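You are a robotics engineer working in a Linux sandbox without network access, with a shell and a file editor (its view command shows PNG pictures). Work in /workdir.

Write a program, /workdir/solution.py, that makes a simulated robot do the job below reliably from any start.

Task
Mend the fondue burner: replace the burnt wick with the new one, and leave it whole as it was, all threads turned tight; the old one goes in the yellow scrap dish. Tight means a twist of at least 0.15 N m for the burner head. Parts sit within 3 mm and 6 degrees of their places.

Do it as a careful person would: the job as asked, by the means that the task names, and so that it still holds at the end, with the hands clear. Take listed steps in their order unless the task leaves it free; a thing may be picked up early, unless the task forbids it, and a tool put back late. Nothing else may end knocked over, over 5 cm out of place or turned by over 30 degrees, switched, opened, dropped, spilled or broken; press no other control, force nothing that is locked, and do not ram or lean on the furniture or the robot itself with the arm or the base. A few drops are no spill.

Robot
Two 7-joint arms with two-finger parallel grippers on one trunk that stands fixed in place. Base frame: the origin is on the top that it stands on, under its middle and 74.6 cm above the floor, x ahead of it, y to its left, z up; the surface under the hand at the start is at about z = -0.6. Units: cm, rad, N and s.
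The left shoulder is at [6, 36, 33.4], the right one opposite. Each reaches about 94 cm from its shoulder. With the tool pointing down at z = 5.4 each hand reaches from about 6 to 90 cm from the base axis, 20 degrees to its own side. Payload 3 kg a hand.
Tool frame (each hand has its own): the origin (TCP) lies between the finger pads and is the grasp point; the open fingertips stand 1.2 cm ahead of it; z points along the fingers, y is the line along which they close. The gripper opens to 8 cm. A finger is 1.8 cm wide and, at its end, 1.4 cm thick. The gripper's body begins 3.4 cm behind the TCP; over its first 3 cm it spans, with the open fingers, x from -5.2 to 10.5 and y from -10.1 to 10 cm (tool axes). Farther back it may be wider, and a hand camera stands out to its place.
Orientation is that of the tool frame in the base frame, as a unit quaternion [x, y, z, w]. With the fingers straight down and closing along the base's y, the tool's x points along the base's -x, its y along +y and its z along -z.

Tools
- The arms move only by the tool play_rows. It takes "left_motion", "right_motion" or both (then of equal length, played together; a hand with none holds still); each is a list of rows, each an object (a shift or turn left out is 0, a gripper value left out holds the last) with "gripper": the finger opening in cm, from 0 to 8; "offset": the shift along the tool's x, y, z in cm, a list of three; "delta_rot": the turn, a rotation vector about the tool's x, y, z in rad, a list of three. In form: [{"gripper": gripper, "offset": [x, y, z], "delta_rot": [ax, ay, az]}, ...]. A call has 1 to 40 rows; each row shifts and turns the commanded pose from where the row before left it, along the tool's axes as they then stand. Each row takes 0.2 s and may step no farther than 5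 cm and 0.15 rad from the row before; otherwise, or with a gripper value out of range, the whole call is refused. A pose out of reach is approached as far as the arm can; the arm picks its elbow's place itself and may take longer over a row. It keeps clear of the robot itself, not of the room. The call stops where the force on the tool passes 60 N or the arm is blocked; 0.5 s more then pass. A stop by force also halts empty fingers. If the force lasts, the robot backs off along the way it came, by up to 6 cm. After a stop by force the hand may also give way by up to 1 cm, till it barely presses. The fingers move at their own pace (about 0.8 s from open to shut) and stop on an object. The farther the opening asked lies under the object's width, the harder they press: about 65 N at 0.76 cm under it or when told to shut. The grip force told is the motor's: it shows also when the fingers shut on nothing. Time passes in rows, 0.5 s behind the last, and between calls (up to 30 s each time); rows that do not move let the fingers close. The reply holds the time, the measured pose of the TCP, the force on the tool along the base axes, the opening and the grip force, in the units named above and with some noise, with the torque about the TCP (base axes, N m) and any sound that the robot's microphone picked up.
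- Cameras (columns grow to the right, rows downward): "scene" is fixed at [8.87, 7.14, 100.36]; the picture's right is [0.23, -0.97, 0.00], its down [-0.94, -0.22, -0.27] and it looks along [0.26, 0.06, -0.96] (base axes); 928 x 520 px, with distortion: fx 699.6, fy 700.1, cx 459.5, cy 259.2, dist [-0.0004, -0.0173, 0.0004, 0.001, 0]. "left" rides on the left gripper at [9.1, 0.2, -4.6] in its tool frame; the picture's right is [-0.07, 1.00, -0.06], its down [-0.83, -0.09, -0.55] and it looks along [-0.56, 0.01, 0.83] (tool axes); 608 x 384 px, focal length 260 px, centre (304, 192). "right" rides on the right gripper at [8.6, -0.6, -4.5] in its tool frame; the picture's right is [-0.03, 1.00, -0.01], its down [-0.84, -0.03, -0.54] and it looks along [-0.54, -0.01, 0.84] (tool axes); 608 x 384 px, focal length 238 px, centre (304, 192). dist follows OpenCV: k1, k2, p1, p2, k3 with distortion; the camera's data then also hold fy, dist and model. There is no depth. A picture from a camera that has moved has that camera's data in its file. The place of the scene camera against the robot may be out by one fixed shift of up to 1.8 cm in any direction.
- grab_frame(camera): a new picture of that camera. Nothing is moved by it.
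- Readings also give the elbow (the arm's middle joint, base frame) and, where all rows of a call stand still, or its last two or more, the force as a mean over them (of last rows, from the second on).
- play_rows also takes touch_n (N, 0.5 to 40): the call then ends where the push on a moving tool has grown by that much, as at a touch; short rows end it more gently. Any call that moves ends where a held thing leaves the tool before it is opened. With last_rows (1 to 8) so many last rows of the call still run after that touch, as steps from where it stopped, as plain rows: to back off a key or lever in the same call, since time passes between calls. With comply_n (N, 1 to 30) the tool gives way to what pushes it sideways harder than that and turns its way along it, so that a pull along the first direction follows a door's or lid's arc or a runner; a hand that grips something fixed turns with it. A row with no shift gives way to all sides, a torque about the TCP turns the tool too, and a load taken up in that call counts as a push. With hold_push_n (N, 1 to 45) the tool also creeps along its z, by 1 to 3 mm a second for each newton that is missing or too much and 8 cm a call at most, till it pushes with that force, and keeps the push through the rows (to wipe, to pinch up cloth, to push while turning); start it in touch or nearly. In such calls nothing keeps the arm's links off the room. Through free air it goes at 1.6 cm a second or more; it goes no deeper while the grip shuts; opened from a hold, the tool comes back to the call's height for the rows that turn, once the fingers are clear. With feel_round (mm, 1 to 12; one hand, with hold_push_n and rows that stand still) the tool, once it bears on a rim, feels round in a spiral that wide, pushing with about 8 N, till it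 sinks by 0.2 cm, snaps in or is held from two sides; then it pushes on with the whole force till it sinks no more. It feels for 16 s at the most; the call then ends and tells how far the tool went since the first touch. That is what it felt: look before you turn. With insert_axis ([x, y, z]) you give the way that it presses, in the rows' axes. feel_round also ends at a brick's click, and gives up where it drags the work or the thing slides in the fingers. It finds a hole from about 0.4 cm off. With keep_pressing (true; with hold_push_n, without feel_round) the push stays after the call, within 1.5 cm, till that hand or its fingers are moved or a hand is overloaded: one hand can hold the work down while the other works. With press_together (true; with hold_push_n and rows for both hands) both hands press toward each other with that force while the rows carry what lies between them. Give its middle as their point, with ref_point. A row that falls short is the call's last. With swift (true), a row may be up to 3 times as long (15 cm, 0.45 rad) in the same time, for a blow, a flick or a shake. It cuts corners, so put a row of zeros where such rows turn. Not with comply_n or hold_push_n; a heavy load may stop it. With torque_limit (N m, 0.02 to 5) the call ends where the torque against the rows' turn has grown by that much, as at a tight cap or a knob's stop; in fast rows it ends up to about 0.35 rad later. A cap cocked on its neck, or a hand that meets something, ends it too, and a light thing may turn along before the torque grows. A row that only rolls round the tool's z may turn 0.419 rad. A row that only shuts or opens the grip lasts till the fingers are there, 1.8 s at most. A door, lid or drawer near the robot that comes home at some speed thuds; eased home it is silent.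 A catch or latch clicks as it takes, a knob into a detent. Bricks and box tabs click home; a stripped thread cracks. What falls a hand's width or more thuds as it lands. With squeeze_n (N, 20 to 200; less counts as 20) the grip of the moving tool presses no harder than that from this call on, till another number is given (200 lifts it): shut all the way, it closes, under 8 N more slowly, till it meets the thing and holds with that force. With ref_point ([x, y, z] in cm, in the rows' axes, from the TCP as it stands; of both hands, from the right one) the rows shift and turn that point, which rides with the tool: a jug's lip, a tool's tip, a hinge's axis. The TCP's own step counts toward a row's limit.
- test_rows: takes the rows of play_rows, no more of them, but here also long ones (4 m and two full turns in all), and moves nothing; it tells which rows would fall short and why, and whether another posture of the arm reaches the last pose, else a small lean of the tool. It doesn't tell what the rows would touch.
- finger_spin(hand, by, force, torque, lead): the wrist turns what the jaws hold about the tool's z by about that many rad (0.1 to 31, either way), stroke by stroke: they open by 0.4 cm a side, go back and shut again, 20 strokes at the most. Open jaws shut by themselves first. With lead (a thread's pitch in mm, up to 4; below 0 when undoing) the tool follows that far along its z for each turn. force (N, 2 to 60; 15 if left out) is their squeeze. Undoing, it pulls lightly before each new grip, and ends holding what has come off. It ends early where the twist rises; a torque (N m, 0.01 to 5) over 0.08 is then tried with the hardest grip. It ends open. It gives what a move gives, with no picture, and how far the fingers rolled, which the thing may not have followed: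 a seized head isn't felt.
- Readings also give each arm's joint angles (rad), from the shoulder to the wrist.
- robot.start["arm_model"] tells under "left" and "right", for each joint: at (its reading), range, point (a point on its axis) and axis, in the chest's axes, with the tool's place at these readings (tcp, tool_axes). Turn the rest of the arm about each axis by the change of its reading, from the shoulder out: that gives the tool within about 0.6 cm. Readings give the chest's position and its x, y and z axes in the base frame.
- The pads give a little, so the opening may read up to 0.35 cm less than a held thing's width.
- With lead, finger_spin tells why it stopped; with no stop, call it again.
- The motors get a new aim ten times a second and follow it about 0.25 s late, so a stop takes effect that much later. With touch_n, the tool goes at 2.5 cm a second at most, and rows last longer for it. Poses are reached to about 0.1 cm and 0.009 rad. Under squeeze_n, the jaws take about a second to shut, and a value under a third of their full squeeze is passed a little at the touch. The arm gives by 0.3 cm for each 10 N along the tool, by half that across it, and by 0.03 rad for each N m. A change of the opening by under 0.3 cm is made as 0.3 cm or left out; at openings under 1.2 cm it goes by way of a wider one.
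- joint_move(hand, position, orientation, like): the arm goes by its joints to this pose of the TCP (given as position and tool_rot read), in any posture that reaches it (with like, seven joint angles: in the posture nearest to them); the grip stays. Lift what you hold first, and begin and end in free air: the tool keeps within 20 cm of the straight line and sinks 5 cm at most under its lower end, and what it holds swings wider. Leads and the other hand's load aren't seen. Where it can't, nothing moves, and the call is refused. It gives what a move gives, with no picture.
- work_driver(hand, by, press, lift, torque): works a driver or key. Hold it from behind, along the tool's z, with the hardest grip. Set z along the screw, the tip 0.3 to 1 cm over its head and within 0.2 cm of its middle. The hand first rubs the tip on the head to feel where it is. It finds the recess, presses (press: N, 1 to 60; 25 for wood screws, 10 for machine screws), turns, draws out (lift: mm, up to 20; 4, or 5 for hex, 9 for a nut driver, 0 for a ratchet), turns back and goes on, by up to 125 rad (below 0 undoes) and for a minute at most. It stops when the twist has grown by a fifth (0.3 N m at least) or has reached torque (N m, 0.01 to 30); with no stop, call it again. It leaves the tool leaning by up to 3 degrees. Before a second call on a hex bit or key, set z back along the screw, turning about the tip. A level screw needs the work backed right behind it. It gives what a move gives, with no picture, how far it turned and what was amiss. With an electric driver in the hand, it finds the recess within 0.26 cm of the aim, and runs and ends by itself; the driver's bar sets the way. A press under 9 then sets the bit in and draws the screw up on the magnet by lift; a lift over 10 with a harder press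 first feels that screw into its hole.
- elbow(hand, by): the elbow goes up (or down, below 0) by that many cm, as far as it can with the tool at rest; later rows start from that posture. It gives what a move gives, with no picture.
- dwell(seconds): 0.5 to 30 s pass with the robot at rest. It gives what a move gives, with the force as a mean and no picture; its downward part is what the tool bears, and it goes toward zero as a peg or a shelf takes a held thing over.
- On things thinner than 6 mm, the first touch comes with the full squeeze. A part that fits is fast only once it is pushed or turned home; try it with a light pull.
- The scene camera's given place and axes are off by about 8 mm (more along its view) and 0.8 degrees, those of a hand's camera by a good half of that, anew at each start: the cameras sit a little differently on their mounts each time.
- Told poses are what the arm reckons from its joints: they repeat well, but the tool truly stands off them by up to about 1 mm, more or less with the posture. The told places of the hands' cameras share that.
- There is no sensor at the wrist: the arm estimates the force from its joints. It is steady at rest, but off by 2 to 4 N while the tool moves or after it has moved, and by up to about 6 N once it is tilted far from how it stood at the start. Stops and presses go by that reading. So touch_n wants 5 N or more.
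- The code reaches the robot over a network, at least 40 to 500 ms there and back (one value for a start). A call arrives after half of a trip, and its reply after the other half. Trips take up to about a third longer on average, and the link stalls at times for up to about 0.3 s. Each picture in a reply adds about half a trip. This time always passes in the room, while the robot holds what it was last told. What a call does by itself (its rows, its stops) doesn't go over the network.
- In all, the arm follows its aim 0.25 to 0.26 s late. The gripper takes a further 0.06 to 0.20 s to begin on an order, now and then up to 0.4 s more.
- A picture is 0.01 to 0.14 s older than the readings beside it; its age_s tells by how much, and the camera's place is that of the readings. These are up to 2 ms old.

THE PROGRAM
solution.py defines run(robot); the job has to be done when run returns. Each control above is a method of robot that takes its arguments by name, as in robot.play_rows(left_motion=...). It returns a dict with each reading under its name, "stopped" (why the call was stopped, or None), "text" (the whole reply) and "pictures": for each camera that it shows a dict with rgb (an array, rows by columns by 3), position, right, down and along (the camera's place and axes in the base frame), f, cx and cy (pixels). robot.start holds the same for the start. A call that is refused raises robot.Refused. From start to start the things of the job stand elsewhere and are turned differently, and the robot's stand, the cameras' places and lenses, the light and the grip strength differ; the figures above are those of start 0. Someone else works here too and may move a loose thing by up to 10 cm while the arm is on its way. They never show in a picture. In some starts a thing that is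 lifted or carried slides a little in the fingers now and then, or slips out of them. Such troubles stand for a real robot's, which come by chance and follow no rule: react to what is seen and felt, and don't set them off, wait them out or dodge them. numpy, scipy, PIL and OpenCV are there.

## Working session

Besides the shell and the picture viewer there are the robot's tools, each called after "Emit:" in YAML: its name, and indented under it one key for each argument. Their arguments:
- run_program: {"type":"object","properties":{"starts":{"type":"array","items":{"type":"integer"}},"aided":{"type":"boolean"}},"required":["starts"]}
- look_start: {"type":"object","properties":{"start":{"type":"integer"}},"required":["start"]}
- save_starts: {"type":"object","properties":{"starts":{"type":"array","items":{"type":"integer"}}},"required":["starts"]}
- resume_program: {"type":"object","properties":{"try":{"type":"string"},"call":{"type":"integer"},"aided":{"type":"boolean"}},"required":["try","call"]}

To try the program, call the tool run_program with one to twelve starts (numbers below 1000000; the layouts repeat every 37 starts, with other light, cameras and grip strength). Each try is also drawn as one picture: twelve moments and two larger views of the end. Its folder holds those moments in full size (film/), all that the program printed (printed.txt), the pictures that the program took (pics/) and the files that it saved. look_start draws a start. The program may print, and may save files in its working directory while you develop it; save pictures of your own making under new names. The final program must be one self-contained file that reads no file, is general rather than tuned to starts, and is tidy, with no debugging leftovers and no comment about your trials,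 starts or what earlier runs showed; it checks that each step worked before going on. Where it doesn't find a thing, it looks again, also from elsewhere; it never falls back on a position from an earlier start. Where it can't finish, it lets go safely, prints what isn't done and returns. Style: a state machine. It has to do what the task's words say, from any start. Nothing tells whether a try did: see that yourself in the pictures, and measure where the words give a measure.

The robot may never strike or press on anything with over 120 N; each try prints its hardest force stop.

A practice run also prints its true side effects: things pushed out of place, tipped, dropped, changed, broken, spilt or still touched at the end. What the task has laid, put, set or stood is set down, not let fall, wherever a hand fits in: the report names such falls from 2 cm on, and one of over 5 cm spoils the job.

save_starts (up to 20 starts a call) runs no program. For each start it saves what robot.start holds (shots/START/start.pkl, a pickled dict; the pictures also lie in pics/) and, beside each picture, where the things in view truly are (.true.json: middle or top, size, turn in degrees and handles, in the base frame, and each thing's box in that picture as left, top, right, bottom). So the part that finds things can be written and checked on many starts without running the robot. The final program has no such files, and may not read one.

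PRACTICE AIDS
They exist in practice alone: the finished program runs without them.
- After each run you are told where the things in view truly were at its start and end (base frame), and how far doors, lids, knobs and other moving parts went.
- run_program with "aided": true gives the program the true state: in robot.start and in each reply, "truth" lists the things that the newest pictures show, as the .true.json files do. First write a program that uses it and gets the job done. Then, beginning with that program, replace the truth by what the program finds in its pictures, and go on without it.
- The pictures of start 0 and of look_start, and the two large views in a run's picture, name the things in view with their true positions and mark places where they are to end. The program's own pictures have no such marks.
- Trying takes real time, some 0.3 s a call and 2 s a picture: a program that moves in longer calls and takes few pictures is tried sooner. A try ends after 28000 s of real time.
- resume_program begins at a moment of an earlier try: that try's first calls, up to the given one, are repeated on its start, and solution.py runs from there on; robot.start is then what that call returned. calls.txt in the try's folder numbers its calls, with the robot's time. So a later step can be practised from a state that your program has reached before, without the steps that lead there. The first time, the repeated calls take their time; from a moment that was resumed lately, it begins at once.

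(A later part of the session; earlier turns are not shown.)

```bash
cd /workdir && ls && cat build.sh && wc -l src/* && cat src/f_handling.py
```

```text
__pycache__
build.sh
dev
pics
runs
shots
show_true.py
solution.py
src
start0
#!/bin/bash
cd /workdir; cat src/*.py > dev/sol.py
if [ "$1" = final ]; then grep -v '#DEV$' dev/sol.py > solution.py; else cat dev/sol.py dev/tail.py $1 > solution.py; fi
python -m py_compile solution.py && wc -l solution.py
  268 src/a_geometry.py
   71 src/b_things.py
  208 src/c_sight.py
  314 src/d_workplace.py
  187 src/e_arm.py
  540 src/f_handling.py
  204 src/g_machine.py
 1792 total
# ---------------------------------------------------------------- handling

LOOK_FROM, HOVER, ABOVE_SEAT = 14.0, 4.0, 3.2
STROKE = 2.4
HOLD_DOWN, HOLD_LIGHTLY = 32, 22  # pushes that keep the loose stand from turning with a tight and a loose head
BETWEEN_THE_ARMS = np.array([34.0, 0.0, 0.0])
YAWS = np.arange(0, 2 * np.pi, np.pi / 18)
LEANS = np.arange(-0.6, 1.1, 0.15)

# The axis of a held thing, in the tool frame, that is easiest to stand upright: the camera's side leans least far.
HANDIEST_AXIS = turn([0, -0.15, 0]) @ -UP

# From where a hand's camera is calibrated on the burner: turn of the wrist, lean, and distance of the TCP.
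CALIBRATION_VIEWS = ((0.0, 0.3, 25), (1.4, 0.3, 19), (0.8, 0.0, 12), (-0.5, 0.3, 12), (-1.4, 0.0, 18))


def grasps_by_spokes(kind, body):
    """Take the pot support by a spoke, best with the camera over its far side."""
    return [(yaw + 10 * abs(lean), pose(apply(body.matrix @ frame, kind.grip + 0.7 * abs(lean) * UP),
                                        (body.pose @ frame)[:3, :3] @ pointing_down(yaw, lean)))
            for frame, yaw, lean in product(all_round(3), (0, np.pi), LEANS[:-3:2])]


def grasps_standing(kind, body):
    """Take a round thing by its top, best from straight above."""
    axis = body.pose[:3, 2] * np.sign(body.pose[2, 2])
    grip = body.middle + (kind.grip[2] - kind.shape.height / 2) * body.scale * axis
    return [(4 * abs(lean), pose(grip + 0.3 * abs(lean) * axis, turn(swing(UP, axis)) @ pointing_down(yaw, lean)))
            for yaw, lean in product(YAWS + yaw_of(body.pose), LEANS)]


def grasps_lying(kind, body):
    """Take a tumbled thing across its widest part, leaning so that it can be righted; failing that, by its ends."""
    widest = max(kind.shape.solids, key=lambda solid: solid.radius)
    grasps = []
    for quarter, skew, lean in product(range(4), (0, -0.15, 0.15, -0.3, 0.3), LEANS):
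        axes = pointing_down(bearing(body.pose[:3, 2]) + quarter * np.pi / 2 + skew, lean)
        grip = body.middle if quarter % 2 else apply(body.matrix, (widest.low + widest.high) / 2 * UP)
        handiness = body.pose[:3, 2] @ axes @ HANDIEST_AXIS
        handiness = abs(handiness) if kind.two_way else handiness
        cost = 4 * abs(skew) + abs(lean) + 3 * (quarter % 2) - 7 * min(handiness, 0.6)
        grasps.append((cost, backed_off(pose(grip, axes), 0.4)))
        if quarter % 2 and kind.two_way:
            grasps.append((cost + 2, pose(grip + 1.6 * UP, axes)))
    return grasps


class Handler:
    """Looks for things, picks them up and puts them down, with one arm at work and the other out of the way."""

    def __init__(self, robot):
        self.robot = robot
        self.place = Workplace()
        self.arms = [Arm(robot, side, self.place.things) for side in ("left", "right")]
        self.arm = None
        self.last_choice = None  # an arm and a tool pose
        self.shunned = []  # the choices after which the present step went wrong

    @property
    def held(self):
        return self.arm and self.arm.held

    # ---- choosing an arm

    def other_shoulder(self, arm):
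        return self.arms[arm is self.arms[0]].shoulder

    def ease(self, arm, points):
        """How far inside the region in which an arm works freely, with its tool pointing down, each point lies."""
        points, board = np.asarray(points), self.place.board
        radius = flat_distance(points, arm.shoulder)
        ease = np.minimum(radius - 34, 75 - radius)
        if apply(inverse(board), arm.shoulder)[0] > self.place.board_half[0]:
            # It stands in line with the leaflet, which its shoulder would brush if it swung far round.
            ease = np.minimum(ease, 20 * ((points - arm.shoulder) @ board[:3, 1] / radius - 0.45))
        return ease

    def use(self, arm):
        if arm is not self.arm or arm.is_contorted():
            self.withdraw()
            self.arm = arm
            arm.fly_to(self.place.things[STAND].position)
        if not arm.calibrated:
            self.calibrate()

    def use_arm_for(self, *points):
        def fitness(arm):
            mishaps = sum(arm is who for who, _ in self.shunned)
            return min(self.ease(arm, points).min(), 3) + 1.5 * (arm is self.arm) + 0.2 * arm.calibrated - mishaps

        if not self.held:
            self.use(max(self.arms, key=fitness))

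    def withdraw(self):
        if self.arm:
            for tool in self.way_out(self.arm.aim):
                self.travel(at_height(tool, OVERHEAD))
            self.arm.withdraw()
            self.arm = None

    def calibrate(self):
        """Find the camera's error, and the burner's place and size, from several pictures of the burner."""
        arm, place = self.arm, self.place
        first = not any(each.calibrated for each in self.arms)
        middle, views = place.body(STAND).middle, []
        for wind_up, lean, distance in CALIBRATION_VIEWS:
            arm.move(backed_off(pose(middle, pointing_down(arm.easy_yaw(middle) + wind_up, lean)), distance), step=BRISK)
            views.append(self.look())
        spread = spreads((1, 1, 0.8 if first else 0.1), (0, 0, 0.1), size=0.04 * first,
                         camera=(0.5, 0.5, 0.5, 0.012, 0.012, 0.012, 0.004))
        for guess in place.sightings(STAND, views[0], middle, 2 * TILE)[:3]:
            match = fit(views, guess, [], spread, ((24, 11), *FROM_AFAR, FROM_AFAR[-1]))
            if match.score > FITS_WELL:
                break
        else:
            raise Mishap("the pictures of the burner do not agree")
        place.things[STAND], arm.camera_error, arm.calibrated = match.body, match.camera_error, True
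        if first:
            for view in views:
                view.camera = view.camera.corrected(match.camera_error)
            place.measure_board(views)
            place.measure_leaflet(views)

    # ---- planning

    def gaps(self, tool, jaws, obstacles):
        """How far the hand's body and the fingers stay from the things round them and from the ground."""
        obstacles = obstacles[flat_distance(obstacles, tool[:3, 3]) < 25]
        bodies = Body(PALM, tool), Body(jaws, tool)
        lowest = [points[points[:, 2] < points[:, 2].min() + 1.5] for points in (body.points for body in bodies)]
        return [min(body.gap_to(obstacles), np.min(points[:, 2] - self.place.level(points)))
                for body, points in zip(bodies, lowest)]

    def awkwardness(self, tool, jaws, obstacles):
        """What speaks against a tool pose: little room, much turning, an earlier mishap. It is inf without room."""
        arm = self.arm
        if tilt_of(-tool) > 1.1:
            return np.inf
        palm_gap, finger_gap = self.gaps(tool, jaws, obstacles)
        if palm_gap < 0.2 or finger_gap < -0.1:
            return np.inf
        arm_gap = flat_distance(apply(tool, PALM.points), self.other_shoulder(arm)).min()
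        distance, angle = apart(tool, arm.aim)
        return (0.1 * arm.wind_up(tool) ** 2 + (0.6 if distance < 1.5 * HOVER else 0.1) * angle
                - 0.3 * min(palm_gap, 3) - 0.5 * min(finger_gap, 1) - 12 * min(finger_gap, 0.3) - 2 * min(arm_gap, 11)
                + sum(np.less(apart(tool, failed), (6, 0.6)).all() for _, failed in self.shunned))

    def choose(self, options, to_grasp=None):
        """Of (cost, tool pose) pairs, the best pose that is clear of all other things and within reach."""
        def jaws(tool):
            return fingers(self.opening_for(to_grasp, tool) if to_grasp else self.arm.width + 1)

        obstacles = self.place.obstacles(but=to_grasp or self.arm.held)
        tools = np.array([tool for _, tool in options])
        costs = np.array([cost + self.awkwardness(tool, jaws(tool), obstacles) for cost, tool in options])
        for _ in range(min(np.isfinite(costs).sum(), 50)):
            best = costs.argmin()
            tool = tools[best]
            if min(self.gaps(backed_off(tool, HOVER), jaws(tool), obstacles)) > 0 and self.can_get_to(tool):
                self.last_choice = self.arm, tool
                return tool
            costs += 0.4 * (np.abs(tools - tool)[:, :3, :3].max((1, 2)) < 0.27)
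            costs[best] = np.inf
        raise NoRoom(f"there is no room for the {self.arm.side} hand there")

    def shun_last_choice(self):
        if self.last_choice:
            self.shunned.append(self.last_choice)

    def can_get_to(self, tool):
        hover = backed_off(tool, HOVER)
        approach = self.way_out(hover) or [backed_off(hover, HOVER)]
        return self.arm.can_reach(*self.way_out(self.arm.aim), *approach, hover, backed_off(tool, -0.5))

    def opening_for(self, name, tool):
        if self.place.has_tumbled(name):
            return round(2 * np.abs(apply(inverse(tool), self.place.body(name).points)[:, 1]).max() + 1.1, 1)
        return KINDS[name].opening

    def plan_grasp(self, name):
        kind, body = KINDS[name], self.place.body(name)
        grasps = grasps_by_spokes if kind.period else grasps_lying if self.place.has_tumbled(name) else grasps_standing
        return self.choose(grasps(kind, body), name)

    def upright_at(self, spot, yaw, share=1.0):
        """The tool pose that stands the held thing on a spot, righted by the given share."""
        arm = self.arm
        axes = pointing_down(yaw) @ turn(share * swing(arm.held_pose[:3, 2], -UP))
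        body = self.place.things[arm.held]._replace(pose=pose(axes=axes) @ arm.held_pose)
        return body.resting_at(spot).pose @ inverse(arm.held_pose)

    def plan_set_down(self, spots):
        """The pose that stands the held thing on the handiest of some spots, as nearly upright as there is room for."""
        shares = np.linspace(1, 0, int(tilt_of(-self.arm.held_pose) / 0.15) + 1)
        return self.choose([(0.3 * rank + 10 * (1 - share), self.upright_at(spot, yaw, share))
                            for (rank, spot), yaw, share in product(enumerate(spots), YAWS[::2], shares)])

    def plan_seating(self):
        """The pose that puts the held part on its seat; the pot support, if it can be, the way round that it was."""
        seat = self.place.seated(self.arm.held)
        if self.arm.held == SUPPORT:
            return self.choose([(cost, seat.pose @ frame @ inverse(self.arm.held_pose))
                                for cost, frame in zip((0, 1.5, 1.5), all_round(3))])
        return self.choose([(0, self.upright_at(seat.position, yaw)) for yaw in YAWS + yaw_of(seat.pose)])

    def way_out(self, tool):
        """Close by the other arm a hand may neither rise nor turn: the pose by which it comes and goes, if any."""
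        shifts = np.linspace(0, 1, 21)[:, None] * (BETWEEN_THE_ARMS - tool[:3, 3]) * (1, 1, 0)
        distances = flat_distance(tool[:3, 3] + shifts, self.other_shoulder(self.arm))
        return [shifted(tool, shifts[np.argmax(distances > 32)])] if distances[0] < 28 else []

    def way_up(self):
        tool = self.arm.aim
        return backed_off(tool, ABOVE_SEAT) if self.way_out(tool) else shifted(tool, ABOVE_SEAT * UP)

    def travel(self, goal):
        """Go to a pose, rising as far as it takes to pass over the burner and all else with what is held."""
        arm, stand = self.arm, self.place.things[STAND]
        lid = Tube(Colour.STEEL, PLATE.radius, *[KINDS[STAND].shape.height] * 2).surface()
        obstacles = np.vstack([self.place.obstacles(arm.held), apply(stand.matrix, lid)])
        moving = [Body(PALM, np.eye(4)), Body(fingers(arm.width), np.eye(4))]
        moving += [self.place.things[arm.held]._replace(pose=arm.held_pose)] if arm.held else []

        def safe_height(tool):
            near = obstacles[flat_distance(obstacles, tool[:3, 3]) < 18]
            for z in np.arange(near[:, 2].max(initial=0) + 8, tool[2, 3] - 1, -1.0):
                if min(body.moved(at_height(tool, max(z, tool[2, 3]))).gap_to(near) for body in moving) < 1.0:
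                    return z + 1
            return tool[2, 3]

        def route(*goals):
            way = [arm.aim, *arm.way(goals, 2.5)]
            heights = ndimage.maximum_filter1d([safe_height(tool) for tool in way], 3)
            heights = np.minimum(np.maximum.accumulate(heights), np.maximum.accumulate(heights[::-1])[::-1])
            return [*map(at_height, way, heights), goal]

        poses, detour = route(goal), self.way_out(arm.aim) + self.way_out(goal)
        if detour and not arm.can_reach(*poses[::len(poses) // 20 + 1]):
            poses = route(*detour, goal)
        arm.move(*poses, step=2.6)

    # ---- looking

    def look(self):
        return self.place.tuned(self.arm.look())

    def scene_view(self):
        self.withdraw()
        return self.place.tuned(View(self.robot.grab_frame(camera="scene")["pictures"]["scene"]))

    def look_at(self, point, distance=LOOK_FROM):
        options = [(2 * lean, backed_off(pose(point, pointing_down(yaw, lean)), distance))
                   for yaw, lean in product(YAWS[::2], (0, 0.25, 0.5))]
        self.travel(self.choose(options))
        return self.look()

    def first_views(self):
        """Pictures in which to look for the burner: the scene camera's, then each hand's from high up."""
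        self.arm = None
        for arm in self.arms:
            arm.withdraw()
        yield self.scene_view()
        for arm in self.arms:
            for inward in (0.2, 0.6, 1.0):
                point = arm.shoulder + 45 * heading(-inward * arm.outward)
                arm.fly_to(point, lean=0.4)
                view = arm.look()
                arm.withdraw()
                yield view

    def wide_views(self):
        """Pictures that take in much: the scene camera's, then the hand's from high over the board."""
        yield self.scene_view()
        for along in (0, 0.6, -0.6):
            point = apply(self.place.board, (-4, along * self.place.board_half[1], 0))
            self.use_arm_for(point)
            with suppress(NoRoom):
                yield self.look_at(point, 30)

    def places_to_try(self, name):
        """Where to look for a thing: where it was last, then wherever the wide pictures show its like."""
        place, tried = self.place, []
        if name in place.things:
            yield place.things[name]
        for view in self.wide_views():
            count = len(tried)
            for body in place.sightings(name, place.singled_out(name, view), place.board[:3, 3], 45, fallen=False):
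                new = all(flat_distance(body.position, point) > 6 for point in tried)
                if new and len(tried) < count + 2:
                    tried.append(body.position)
                    yield body

    def look_for(self, name, guess, goal):
        """Look at a place, and move over what shows there. Gives the merit of the match, and the picture."""
        place = self.place
        place.things[name] = guess
        with suppress(NoRoom):
            for _ in range(3):
                top = place.ground(place.things[name].middle, name) + KINDS[name].shape.height * UP
                self.use_arm_for(top, goal)
                view = self.look_at(top, 10 if name == STAND else LOOK_FROM)
                merit = place.spot(name, view)
                if not merit or flat_distance(place.things[name].middle, top) < 4:
                    return merit, view
        return 0, None

    def find(self, name):
        """Bring a hand over a thing, or over the burner that it is part of, and see how it lies. Gives the picture."""
        place, goal = self.place, self.place.goal(name)
        name, doubtful = place.whole_of(name), []
        for guess in self.places_to_try(name):
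            merit, view = self.look_for(name, guess, goal)
            if merit > PLAUSIBLE:
                return view
            doubtful.append((merit, place.things[name]))
        if place.accept(name, doubtful):
            merit, view = self.look_for(name, place.things[name], goal)
            if merit:
                return view
        raise Mishap(f"the {name} is nowhere to be seen")

    def check_hold(self, view):
        """See how the held thing sits in the fingers now."""
        arm = self.arm
        body, others = self.place.things[arm.held], self.place.all_but(arm.held)
        roll = 0.02 if KINDS[arm.held].period else 0
        best = fit([view], body, others, spreads((0.03, 0.03, 0.03), (0.005, 0.005, roll)), FROM_NEAR, arm.pose)
        for slid_by in (0, 1.2):
            slid = fit([view], body.moved(pose(slid_by * arm.pose[:3, 2])), others,
                       spreads((0.4, 0.05, 0.4), (0.02, 0.2, roll)), FROM_AFAR, arm.pose)
            if slid.score > best.score + 0.05 + 0.1 * slid_by:
                best = slid
        arm.hold(arm.held, inverse(arm.pose) @ best.body.pose)

    # ---- picking up and putting down

    def hover_over(self, name):
        tool = self.plan_grasp(name)
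        self.arm.open(self.opening_for(name, tool))
        self.travel(backed_off(tool, HOVER))
        return tool

    def grasp(self, name):
        """Shut the fingers on a thing, after a look from above and one from close by."""
        place, whole = self.place, self.place.whole_of(name)
        from_above = self.find(name)
        if whole != STAND and flat_distance(place.things[name].position, place.things[STAND].position) < PLATE.radius:
            place.spot(STAND, from_above)
        self.hover_over(name)
        if not place.confirm(whole, [from_above, self.look()]):
            place.doubt(whole)
            raise Mishap(f"the {name} is no longer where it was")
        self.close_on(name, self.hover_over(name))

    def close_on(self, name, tool):
        """Go down round a thing and shut. On the head, the fingertips first feel for the shoulder under its collar."""
        arm, kind, body = self.arm, KINDS[name], self.place.body(name)
        tumbled = self.place.has_tumbled(name)
        by_collar = name == HEAD and not tumbled
        touched = arm.feel_to(backed_off(tool, -0.5 * by_collar))
        if apart(arm.pose, tool)[0] > 0.45 + LONGEST_THREAD * by_collar:
            self.place.doubt(name)
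            raise Mishap(f"the fingers met something before they were round the {name}")
        if touched:
            arm.move(backed_off(arm.aim, 0.08))
        arm.shut(kind.squeeze)
        if abs(arm.width - (np.ptp(self.as_held(name).points[:, 1]) if tumbled else kind.width * body.scale)) > 0.35:
            self.place.doubt(name)
            raise Mishap(f"the fingers did not get hold of the {name}")

    def head_rise(self):
        """How far above its seat the head is, with the fingers shut on its collar."""
        return self.arm.pose[2, 3] - apply(self.place.seated(HEAD).matrix, KINDS[HEAD].grip)[2]

    def shift_grip(self, tool):
        arm = self.arm
        arm.open(KINDS[HEAD].opening)
        arm.move(backed_off(arm.aim, 0.3), backed_off(tool, 0.3))
        self.close_on(HEAD, tool)

    def unscrew(self):
        """Turn the grasped head back, stroke by stroke, till it has come up its thread and rises no more."""
        arm, risen = self.arm, -np.inf
        stroke_start = pose(arm.aim[:3, 3], pointing_down(arm.easy_yaw(arm.aim[:3, 3]) - STROKE / 2))
        for _ in range(8):
            self.shift_grip(at_height(stroke_start, arm.pose[2, 3]))
            before, risen = risen, self.head_rise()
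            at_the_top = SHORTEST_THREAD < risen < before + 0.55 * THREAD_PITCH * STROKE / (2 * np.pi)
            arm.bear(HOLD_LIGHTLY if risen > SHORTEST_THREAD / 2 else HOLD_DOWN)
            arm.roll(-STROKE / (3 if at_the_top else 1), THREAD_PITCH)
            arm.bear(0)
            if at_the_top:
                return
        raise Mishap("the burner head has not come up its thread")

    def run_down(self):
        """Spin the head, which stands on its thread, down till it begins to bind. The hand has to be on its axis."""
        arm, head = self.arm, self.place.things[HEAD]
        tool = pose(apply(head.matrix, KINDS[HEAD].grip), pointing_down(bearing(-arm.pose[:3, 0])))
        off_by, leaning = apart(tool, arm.pose)
        arm.held = None
        if off_by > 0.15 or leaning > 0.04:
            self.shift_grip(tool)
        for _ in range(3):
            arm.spin(by=16, force=40, lead=10 * THREAD_PITCH, torque=0.08)
            if arm.stopped:
                break

    def as_held(self, name):
        """A grasped thing in the tool frame. The flat pads have centred it and squared it up."""
        body = self.place.body(name).moved(inverse(self.arm.pose))
        axis = body.pose[:3, 2]
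        square = axis * ((0, 1, 0) if abs(axis[1]) > 0.7 else (1, 0, 1))
        turned = turn(swing(axis, square / np.linalg.norm(square)))
        if KINDS[name].two_way and square @ HANDIEST_AXIS < 0:
            turned = turn([0, np.pi, 0]) @ turned
        return body.moved(pose(body.middle * (1, 0, 1), turned) @ pose(-body.middle))

    def take(self, name):
        """Note that the grasped thing now goes with the hand. The head's depth in it has been felt."""
        self.place.unmount(name)
        body = self.as_held(name)
        felt = apply(body.matrix, KINDS[name].grip)[2] * (name == HEAD and tilt_of(-body.pose) < 0.1)
        self.arm.hold(name, shifted(body.pose, -felt * UP))

    def lift(self):
        """Lift the held thing. If that takes force, or the burner comes along, set it back."""
        arm, place = self.arm, self.place
        low = arm.aim
        arm.follow(arm.way([self.way_up()], GENTLE))
        stuck = arm.stopped or arm.push < -10
        if arm.held == HEAD and place.on_burner(HEAD):
            stuck = stuck or not place.confirm(STAND, [self.look()])
        if stuck:
            arm.feel_to(low)
            name, arm.held = arm.held, None
            raise Mishap(f"the {name} does not come free")

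    def pick_up(self, name):
        if self.held != name:
            self.grasp(name)
            if name == HEAD and self.place.on_burner(HEAD) and tilt_of(self.place.body(HEAD).pose) < 0.08:
                self.unscrew()
            self.take(name)
            self.lift()

    def pick_up_upright(self, name):
        """A thing that can only be taken aslant is first stood in the open and taken anew."""
        for _ in range(4):
            self.pick_up(name)
            if tilt_of(-self.arm.held_pose) < 0.1:
                return
            self.put_aside()
        raise Mishap(f"the {name} can't be taken upright")

    def let_go(self):
        arm = self.arm
        arm.open(arm.width + 1.0)
        arm.move(backed_off(arm.aim, HOVER), step=2 * GENTLE)

    def set_down(self, spots):
        arm = self.arm
        self.travel(shifted(self.plan_set_down(spots), ABOVE_SEAT * UP))
        self.check_hold(self.look())
        tool = self.plan_set_down(spots)
        self.travel(shifted(tool, ABOVE_SEAT * UP))
        touched = arm.feel_to(shifted(tool, -1.5 * UP), slow_for=2.3)
        if not touched or arm.pose[2, 3] > tool[2, 3] + 1.0:
            raise Mishap(f"the {arm.held} did not come down on the spot")
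        self.let_go()

    def can_take_again(self, name, spot):
        kind, obstacles = KINDS[name], self.place.obstacles(name)
        jaws = fingers(kind.opening)
        return any(min(self.gaps(pose(spot + kind.grip[2] * UP, pointing_down(yaw)), jaws, obstacles)) > 0.3
                   for yaw in YAWS[::2])

    def put_aside(self):
        name = self.arm.held
        spots, cost = self.place.free_spots(name)
        cost += 5 * np.maximum(2 - self.ease(self.arm, spots), 0)
        cost += 2 * np.maximum(28 - flat_distance(spots, self.other_shoulder(self.arm)), 0)
        cost += sum(10 * (flat_distance(spots, failed[:3, 3]) < 5) for _, failed in self.shunned)
        best = []
        for spot in spots[cost.argsort()]:
            if len(best) < 3 and all(flat_distance(spot, other) > 2.5 for other in best):
                if KINDS[name].period or self.can_take_again(name, spot):
                    best.append(spot)
        self.set_down(best)

    def put_straight_down(self):
        self.arm.feel_to(at_height(self.arm.aim, self.place.board[2, 3] - BOARD_THICKNESS))
        self.let_go()

    def put_in_dish(self):
        place = self.place
        for _ in range(3):
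            floor = place.things[DISH].position + DISH_FLOOR * UP
            self.travel(shifted(self.plan_set_down([floor]), 8 * UP))
            if place.spot(DISH, self.look()) and flat_distance(floor, place.things[DISH].position) < 4:
                return self.set_down([place.things[DISH].position + DISH_FLOOR * UP])
        raise Mishap("the dish is no longer where it was")

    def lower_onto_seat(self, short_by=0.0):
        """Bring the held part over the burner, line it up by sight, and lower it till it bears."""
        arm, place, name = self.arm, self.place, self.arm.held
        over_pins = max(KINDS[STAND].shape.height + 2 - KINDS[name].seat, ABOVE_SEAT)
        self.travel(shifted(self.plan_seating(), over_pins * UP))
        for height, then in ((over_pins, ABOVE_SEAT), (ABOVE_SEAT, ABOVE_SEAT - 0.4)):
            view = self.look()
            self.check_hold(view)
            if not place.spot(STAND, view):
                raise Mishap("the burner is no longer where it was")
            tool = self.plan_seating()
            arm.move(shifted(tool, height * UP), shifted(tool, then * UP))

        def too_high():
            return place.things[name].position[2] > place.seated(name).position[2] + short_by + 0.25

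        for _ in range(3):  # the force is read so roughly that a touch may be none
            if too_high() and arm.push < 15:
                arm.feel_to(shifted(tool, -0.5 * UP), slow_for=2.4)
        if too_high():
            arm.feel_round()
        if too_high():
            raise Mishap(f"the {name} does not go down onto its seat")

    def is_seated(self, name):
        """Look at a part from close by and from higher up, and tell whether it sits where it belongs."""
        arm, place = self.arm, self.place
        views = [self.look()]
        arm.move(backed_off(arm.aim, 7))
        views.append(self.look())
        place.things[name] = place.seated(name)
        if not (place.confirm(STAND, views) and place.confirm(name, views)):
            return False
        body = place.things[name]
        return np.linalg.norm(body.middle - place.seated(name).middle) < 0.28 and tilt_of(body.pose) < 0.09
```

```bash
cd /workdir && cat src/g_machine.py src/e_arm.py
```

```text
# ---------------------------------------------------------------- the job

class State(Enum):
    SURVEY = "find the burner, the dish and the new wick"
    REMOVE_SUPPORT = "lift off the pot support"
    REMOVE_SNUFFER = "lift off the snuffer"
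    LOOSEN_HEAD = "loosen the burner head"
    REMOVE_HEAD = "unscrew the burner head"
    SCRAP_WICK = "put the burnt wick in the scrap dish"
    FIT_WICK = "put the new wick in"
    FIT_HEAD = "screw the burner head on"
    TIGHTEN_HEAD = "tighten the burner head"
    SQUARE_STAND = "turn the stand back to how it stood"
    FIT_SNUFFER = "put the snuffer back"
    FIT_SUPPORT = "put the pot support back"
    INSPECT = "look the work over"
    CLEAR_HANDS = "take the hands away"
    DONE = "done"


TRIES_PER_STATE = 10
STAND_MAY_TURN = 0.45

# Twists in N m. Both lie well over the 0.15 asked for, since the reading is rough.
AT_THE_STOP = 0.62
SURELY_TIGHT = 0.3


class Job:
    """The state machine. Each state's method does one step, checks it and names the next state."""

    def __init__(self, robot):
        self.hands = Handler(robot)
        self.place = self.hands.place
        self.stand_yaw = None

    def run(self):
        state, failures = State.SURVEY, Counter()
        while state is not State.DONE:
            try:
                state = getattr(self, state.name.lower())()
                self.hands.shunned.clear()
                self.place.mirages.clear()
            except (Mishap, self.hands.robot.Refused) as trouble:
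                print(f"Trying to {state.value}: {trouble}.")
                failures[state] += 1
                if failures[state] == TRIES_PER_STATE:
                    return self.give_up(state)
                self.hands.shun_last_choice()
                self.safely(self.back_away)
        print("The new wick is in, the burner is whole with its head tight, and the burnt wick is in the dish.")

    def safely(self, action):
        try:
            action()
        except (Mishap, self.hands.robot.Refused) as trouble:
            print(f"While getting clear: {trouble}.")

    def back_away(self):
        arm = self.hands.arm
        if arm and arm.pose[2, 3] < 20:
            if not arm.held and 0.5 < arm.width < arm.held_width + 0.5:
                arm.open(arm.width + 1.0)
            arm.move(self.hands.way_up(), step=2 * GENTLE)

    def give_up(self, state):
        hands = self.hands
        self.safely(self.back_away)
        for way_to_let_go in (hands.put_aside, hands.put_straight_down):
            if hands.held:
                self.safely(way_to_let_go)
        self.safely(hands.withdraw)
        steps = list(State)
        print("Not done: " + "; ".join(step.value for step in steps[steps.index(state):-1]) + ".")

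    def survey(self):
        hands, place = self.hands, self.place
        if not any(arm.calibrated for arm in hands.arms) and not any(map(place.find_burner, hands.first_views())):
            raise Mishap("the burner is nowhere to be seen")
        hands.find(DISH)
        hands.find(NEW_WICK)
        self.stand_yaw = yaw_of(place.things[STAND].pose)
        spots, cost = place.free_spots(SUPPORT)
        hands.use_arm_for(spots[cost.argmin()], place.things[STAND].position)
        return State.REMOVE_SUPPORT

    def remove_support(self):
        self.hands.pick_up(SUPPORT)
        self.hands.put_aside()
        return State.REMOVE_SNUFFER

    def remove_snuffer(self):
        self.hands.pick_up(SNUFFER)
        self.hands.put_aside()
        return State.LOOSEN_HEAD

    def loosen_head(self):
        hands, place = self.hands, self.place
        hands.grasp(HEAD)
        stand = place.things[STAND].pose
        for _ in range(3):
            hands.arm.bear(HOLD_DOWN)
            hands.arm.roll(-0.23, THREAD_PITCH, twist=0.04)
        hands.arm.bear(0)
        hands.let_go()
        hands.find(STAND)
        if abs(wrap(apart(stand, place.things[STAND].pose)[1], THIRD)) > 0.35:
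            raise Mishap("the stand turned along with the head")
        return State.REMOVE_HEAD

    def remove_head(self):
        self.hands.pick_up(HEAD)
        self.hands.put_aside()
        return State.SCRAP_WICK

    def scrap_wick(self):
        hands, place = self.hands, self.place
        if not hands.held:
            hands.find(DISH)
        hands.pick_up(OLD_WICK)
        hands.put_in_dish()
        if not self.is_scrapped():
            raise Mishap("the burnt wick is not in the dish")
        return State.INSPECT if SUPPORT in place.mounted else State.FIT_WICK

    def is_scrapped(self):
        self.place.spot(DISH, self.hands.find(OLD_WICK))
        return self.place.in_dish(OLD_WICK)

    def fit(self, name):
        hands = self.hands
        hands.pick_up_upright(name)
        hands.lower_onto_seat()
        hands.let_go()
        if not hands.is_seated(name):
            raise Mishap(f"the {name} does not sit right")
        self.place.mount(name)

    def fit_wick(self):
        self.fit(NEW_WICK)
        return State.FIT_HEAD

    def fit_head(self):
        hands = self.hands
        hands.pick_up_upright(HEAD)
        hands.lower_onto_seat(short_by=LONGEST_THREAD)
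        hands.run_down()
        hands.let_go()
        if not hands.is_seated(HEAD):
            raise Mishap("the burner head has not run down its thread")
        self.place.mount(HEAD)
        return State.TIGHTEN_HEAD

    def tighten_head(self):
        """Turn in small steps, reading the twist at rest, till it shoots up or stays high as something slips."""
        hands = self.hands
        hands.grasp(HEAD)
        arm = hands.arm
        slack, twists = arm.twist_at_rest(), np.zeros(1)
        arm.bear(HOLD_DOWN)
        while twists[-1] < AT_THE_STOP and np.sum(twists > SURELY_TIGHT) < 28 and len(twists) < 130:
            arm.roll(0.012, THREAD_PITCH)
            twists = np.append(twists, arm.twist - slack)
        arm.bear(0)
        print("tight", len(twists), round(hands.head_rise(), 2), " ".join("%.0f" % (100 * t) for t in twists[-6:]))  #DEV
        hands.let_go()
        if twists[-1] < AT_THE_STOP and np.sum(twists > SURELY_TIGHT) < 8:
            raise Mishap("the burner head is not tight yet")
        return State.FIT_SNUFFER if self.stand_yaw is None else State.SQUARE_STAND

    def square_stand(self):
        """If the stand has turned far along with the head, turn it back by the head and tighten that once more."""
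        hands, things = self.hands, self.place.things
        hands.find(STAND)
        turned = wrap(yaw_of(things[STAND].pose) - self.stand_yaw, THIRD)
        if abs(turned) < STAND_MAY_TURN:
            return State.FIT_SNUFFER
        print("turned", round(turned, 2))  #DEV
        hands.grasp(HEAD)
        hands.arm.roll(turned, twist=0.06)
        things[STAND] = things[STAND]._replace(pose=things[STAND].pose @ pose(axes=turn(-turned * UP)))
        hands.let_go()
        self.stand_yaw = None
        return State.TIGHTEN_HEAD

    def fit_snuffer(self):
        self.fit(SNUFFER)
        return State.FIT_SUPPORT

    def fit_support(self):
        self.fit(SUPPORT)
        return State.INSPECT

    def inspect(self):
        self.hands.find(STAND)
        return State.CLEAR_HANDS if self.is_scrapped() else State.SCRAP_WICK

    def clear_hands(self):
        self.hands.withdraw()
        return State.DONE


def run(robot):
    Job(robot).run()
# ---------------------------------------------------------------- the arms

OVERHEAD = 44.0
ROWS_PER_CALL = 40
ARM_GIVE = 0.02  # cm for each newton along the tool, where the arm is stiffest

# Steps per row of 0.2 s.
BRISK, STEADY, GENTLE, CREEP = 3.5, 1.8, 0.4, 0.1


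def pointing_down(yaw, lean=0.0):
    """Tool axes with the camera facing along yaw. A positive lean tips the hand away from its camera."""
    return turn(yaw * UP) @ np.diag([-1.0, 1.0, -1.0]) @ turn([0, lean, 0])


class Arm:
    """One arm, with what it holds. It keeps the held thing's place in `things` up to date."""

    def __init__(self, robot, side, things):
        self.robot, self.side, self.things = robot, side, things
        self.outward = 1 if side == "left" else -1
        self.shoulder = np.add(robot.start["chest position"], robot.start["arm_model"][side]["point"][0])
        self.camera_error = np.zeros(7)
        self.calibrated = False
        self.held = None
        self.held_pose = None  # in the tool frame
        self.held_width = 0.0
        self.read(robot.start)

    def read(self, reply):
        def reading(name):
            return np.asarray(reply[f"{self.side}_{name}"], float)

        self.pose = pose(reading("position"), Rotation.from_quat(reading("tool_rot")).as_matrix())
        self.aim = self.pose
        self.width, self.joints = float(reading("width")), reading("joint angles")
        self.push, self.twist = (-reading(name) @ self.pose[:3, 2] for name in ("ft_force", "wrist_torque"))
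        self.stopped = reply["stopped"] or ""
        if self.held:
            self.hold(self.held, self.held_pose)
            if self.width < self.held_width - 0.6 or "left the tool" in self.stopped:
                lost, self.held = self.held, None
                raise Mishap(f"the {lost} slipped out of the fingers")

    def hold(self, name, held_pose):
        self.held, self.held_pose = name, held_pose
        self.things[name] = self.things[name]._replace(pose=self.pose @ held_pose)

    def easy_yaw(self, point):
        """The yaw that leaves the wrist in the middle of its range."""
        return bearing(point - self.shoulder) - 0.8 * self.outward

    def wind_up(self, tool):
        return wrap(bearing(tool[:3, 1]) - np.pi / 2 - self.easy_yaw(tool[:3, 3]))

    def way(self, goals, step, twist=0.14):
        """Poses from the present aim through the goals, swinging round the shoulder and keeping the wrist in range."""
        poses, by_joint = [self.aim], self.outward * (self.joints[6] + 0.8)
        wound = by_joint + wrap(self.wind_up(self.aim) - by_joint)
        for end in goals:
            start = poses[-1]
            near, far = start[:3, 3] - self.shoulder, end[:3, 3] - self.shoulder
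            sweep = wrap(bearing(far) - bearing(near))
            winding = wrap(self.wind_up(end) - wound)
            if abs(wound + winding) > max(abs(wound), np.pi) + 0.3:
                winding = self.wind_up(end) - wound
            spin, wound = sweep + winding, wound + winding
            lean = rotvec_of(start[:3, :3].T @ turn(-spin * UP) @ end[:3, :3])
            stretch = turn(-sweep * UP) @ far - near
            length = np.hypot(np.linalg.norm(stretch), sweep * np.linalg.norm([near[:2], far[:2]], axis=1).max())
            count = int(max(length / step, (abs(spin) + np.linalg.norm(lean)) / twist)) + 1
            poses += [pose(self.shoulder + turn(share * sweep * UP) @ (near + share * stretch),
                           turn(share * spin * UP) @ start[:3, :3] @ turn(share * lean))
                      for share in np.arange(1, count + 1) / count]
        return poses[1:]

    def rows_to(self, poses):
        steps = [inverse(before) @ after for before, after in zip([self.aim, *poses], poses)]
        return [{"offset": step[:3, 3].tolist(), "delta_rot": rotvec_of(step[:3, :3]).tolist()} for step in steps]

    def can_reach(self, *goals):
        rows = self.rows_to(self.way(goals, step=15, twist=0.6))
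        return "fall short" not in self.robot.test_rows(**{f"{self.side}_motion": rows})["text"]

    def play(self, rows, aim=None, **options):
        """Play rows that should end at the aim. The aim is kept, drawn a little toward the reading, unless missed."""
        self.read(self.robot.play_rows(**{f"{self.side}_motion": rows}, **options))
        if aim is not None and not self.stopped and self.is_at(aim):
            error = inverse(aim) @ self.pose
            self.aim = aim @ pose(0.2 * error[:3, 3], turn(0.2 * rotvec_of(error[:3, :3])))

    def is_at(self, goal):
        distance, angle = apart(goal, self.pose)
        return distance < 0.3 and angle < 0.03

    def follow(self, poses, **options):
        for first in range(0, len(poses), ROWS_PER_CALL):
            stretch = poses[first:first + ROWS_PER_CALL]
            self.play(self.rows_to(stretch), stretch[-1], **options)
            if self.stopped or not self.is_at(stretch[-1]):
                break

    def move(self, *goals, step=STEADY):
        """Go through free air. If that fails, come back the same way."""
        poses = [self.aim, *self.way(goals, step), goals[-1]]
        self.follow(poses[1:])
        if not self.stopped and not self.is_at(goals[-1]) and apart(goals[-1], self.pose)[0] < 2:
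            self.follow(self.way(goals[-1:], step) + [goals[-1]])
        if self.stopped or apart(goals[-1], self.pose)[0] > 0.6:
            trouble = self.stopped or "out of reach"
            got_to = np.argmin([np.dot(apart(each, self.pose), (1, 15)) for each in poses])
            self.follow(self.way(poses[:got_to][::-1], step))
            raise Mishap(f"the {self.side} hand did not get to where it was sent: {trouble}")

    def feel_to(self, goal, slow_for=1.2):
        """Go toward a pose till the tool bears on something. Tells whether it did."""
        distance = apart(goal, self.aim)[0]
        early = shifted(goal, (self.aim[:3, 3] - goal[:3, 3]) * min(1, slow_for / max(distance, 0.01)))
        for end, step, touch in ((early, GENTLE, 8), (goal, CREEP, 6)):
            self.follow(self.way([end], step), touch_n=touch)
        return bool(self.stopped)

    def bear(self, push):
        """Press along the tool on what it touches, or ease off, to about this push."""
        for _ in range(4):
            if abs(push - self.push) > 5:
                self.play([{"offset": [0, 0, ARM_GIVE * (push - self.push) / 4]}] * 4 + [{}] * 3)

    def twist_at_rest(self):
        """The reading wanders, so take its mean over a while."""
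        twists = []
        for _ in range(8):
            self.read(self.robot.dwell(seconds=1.5))
            twists.append(self.twist)
        return np.mean(twists)

    def roll(self, angle, lead=0.0, twist=0.12):
        """Turn about the tool's z, clockwise if positive, following a thread of this lead."""
        count = int(abs(angle) / twist) + 1
        row = {"offset": [0, 0, lead * angle / (2 * np.pi) / count], "delta_rot": [0, 0, angle / count]}
        self.play([row] * count)
        if self.stopped:
            raise Mishap(f"the turn was {self.stopped}")

    def feel_round(self):
        """Feel in a spiral for the way in, where the held part has come down on a rim."""
        self.play([{}] * 3, hold_push_n=10, feel_round=3)
        self.bear(3)

    def spin(self, **how):
        self.read(self.robot.finger_spin(hand=self.side, **how))

    def open(self, width):
        self.held = None
        if abs(width - self.width) > 0.3:
            self.play([{"gripper": float(min(width, 8))}, {}], self.aim)

    def shut(self, squeeze):
        self.play([{"gripper": 0}, {}], self.aim, squeeze_n=squeeze)
        self.held_width = self.width

    def is_contorted(self):
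        return abs(self.joints[2]) > 1.0

    def straighten(self):
        """Rows let the shoulder's joints drift against each other. Set them straight again, with the tool at rest."""
        if self.is_contorted():
            swung, wound = bearing(self.aim[:3, 3] - self.shoulder), self.wind_up(self.aim)
            self.read(self.robot.joint_move(hand=self.side, position=self.aim[:3, 3].tolist(),
                                            orientation=Rotation.from_matrix(self.aim[:3, :3]).as_quat().tolist(),
                                            like=[-self.outward * swung, 0, 0, 2.1, 0, 1.1, self.outward * wound - 0.8]))

    def fly_to(self, point, lean=0.0):
        """Go up, above all that stands on the table, and across."""
        for stop in (self.aim, pose(point, pointing_down(self.easy_yaw(point), lean))):
            stretched_by = max(flat_distance(stop[:3, 3], self.shoulder) - 70, 0)
            self.move(at_height(stop, OVERHEAD - 1.5 * stretched_by), step=BRISK)
            self.straighten()

    def withdraw(self):
        self.fly_to(self.shoulder + 38 * heading(0.55 * self.outward))

    def look(self):
        picture = self.robot.grab_frame(camera=self.side)["pictures"][self.side]
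        return View(picture, self.camera_error, [Body(fingers(self.width), self.pose)])
```

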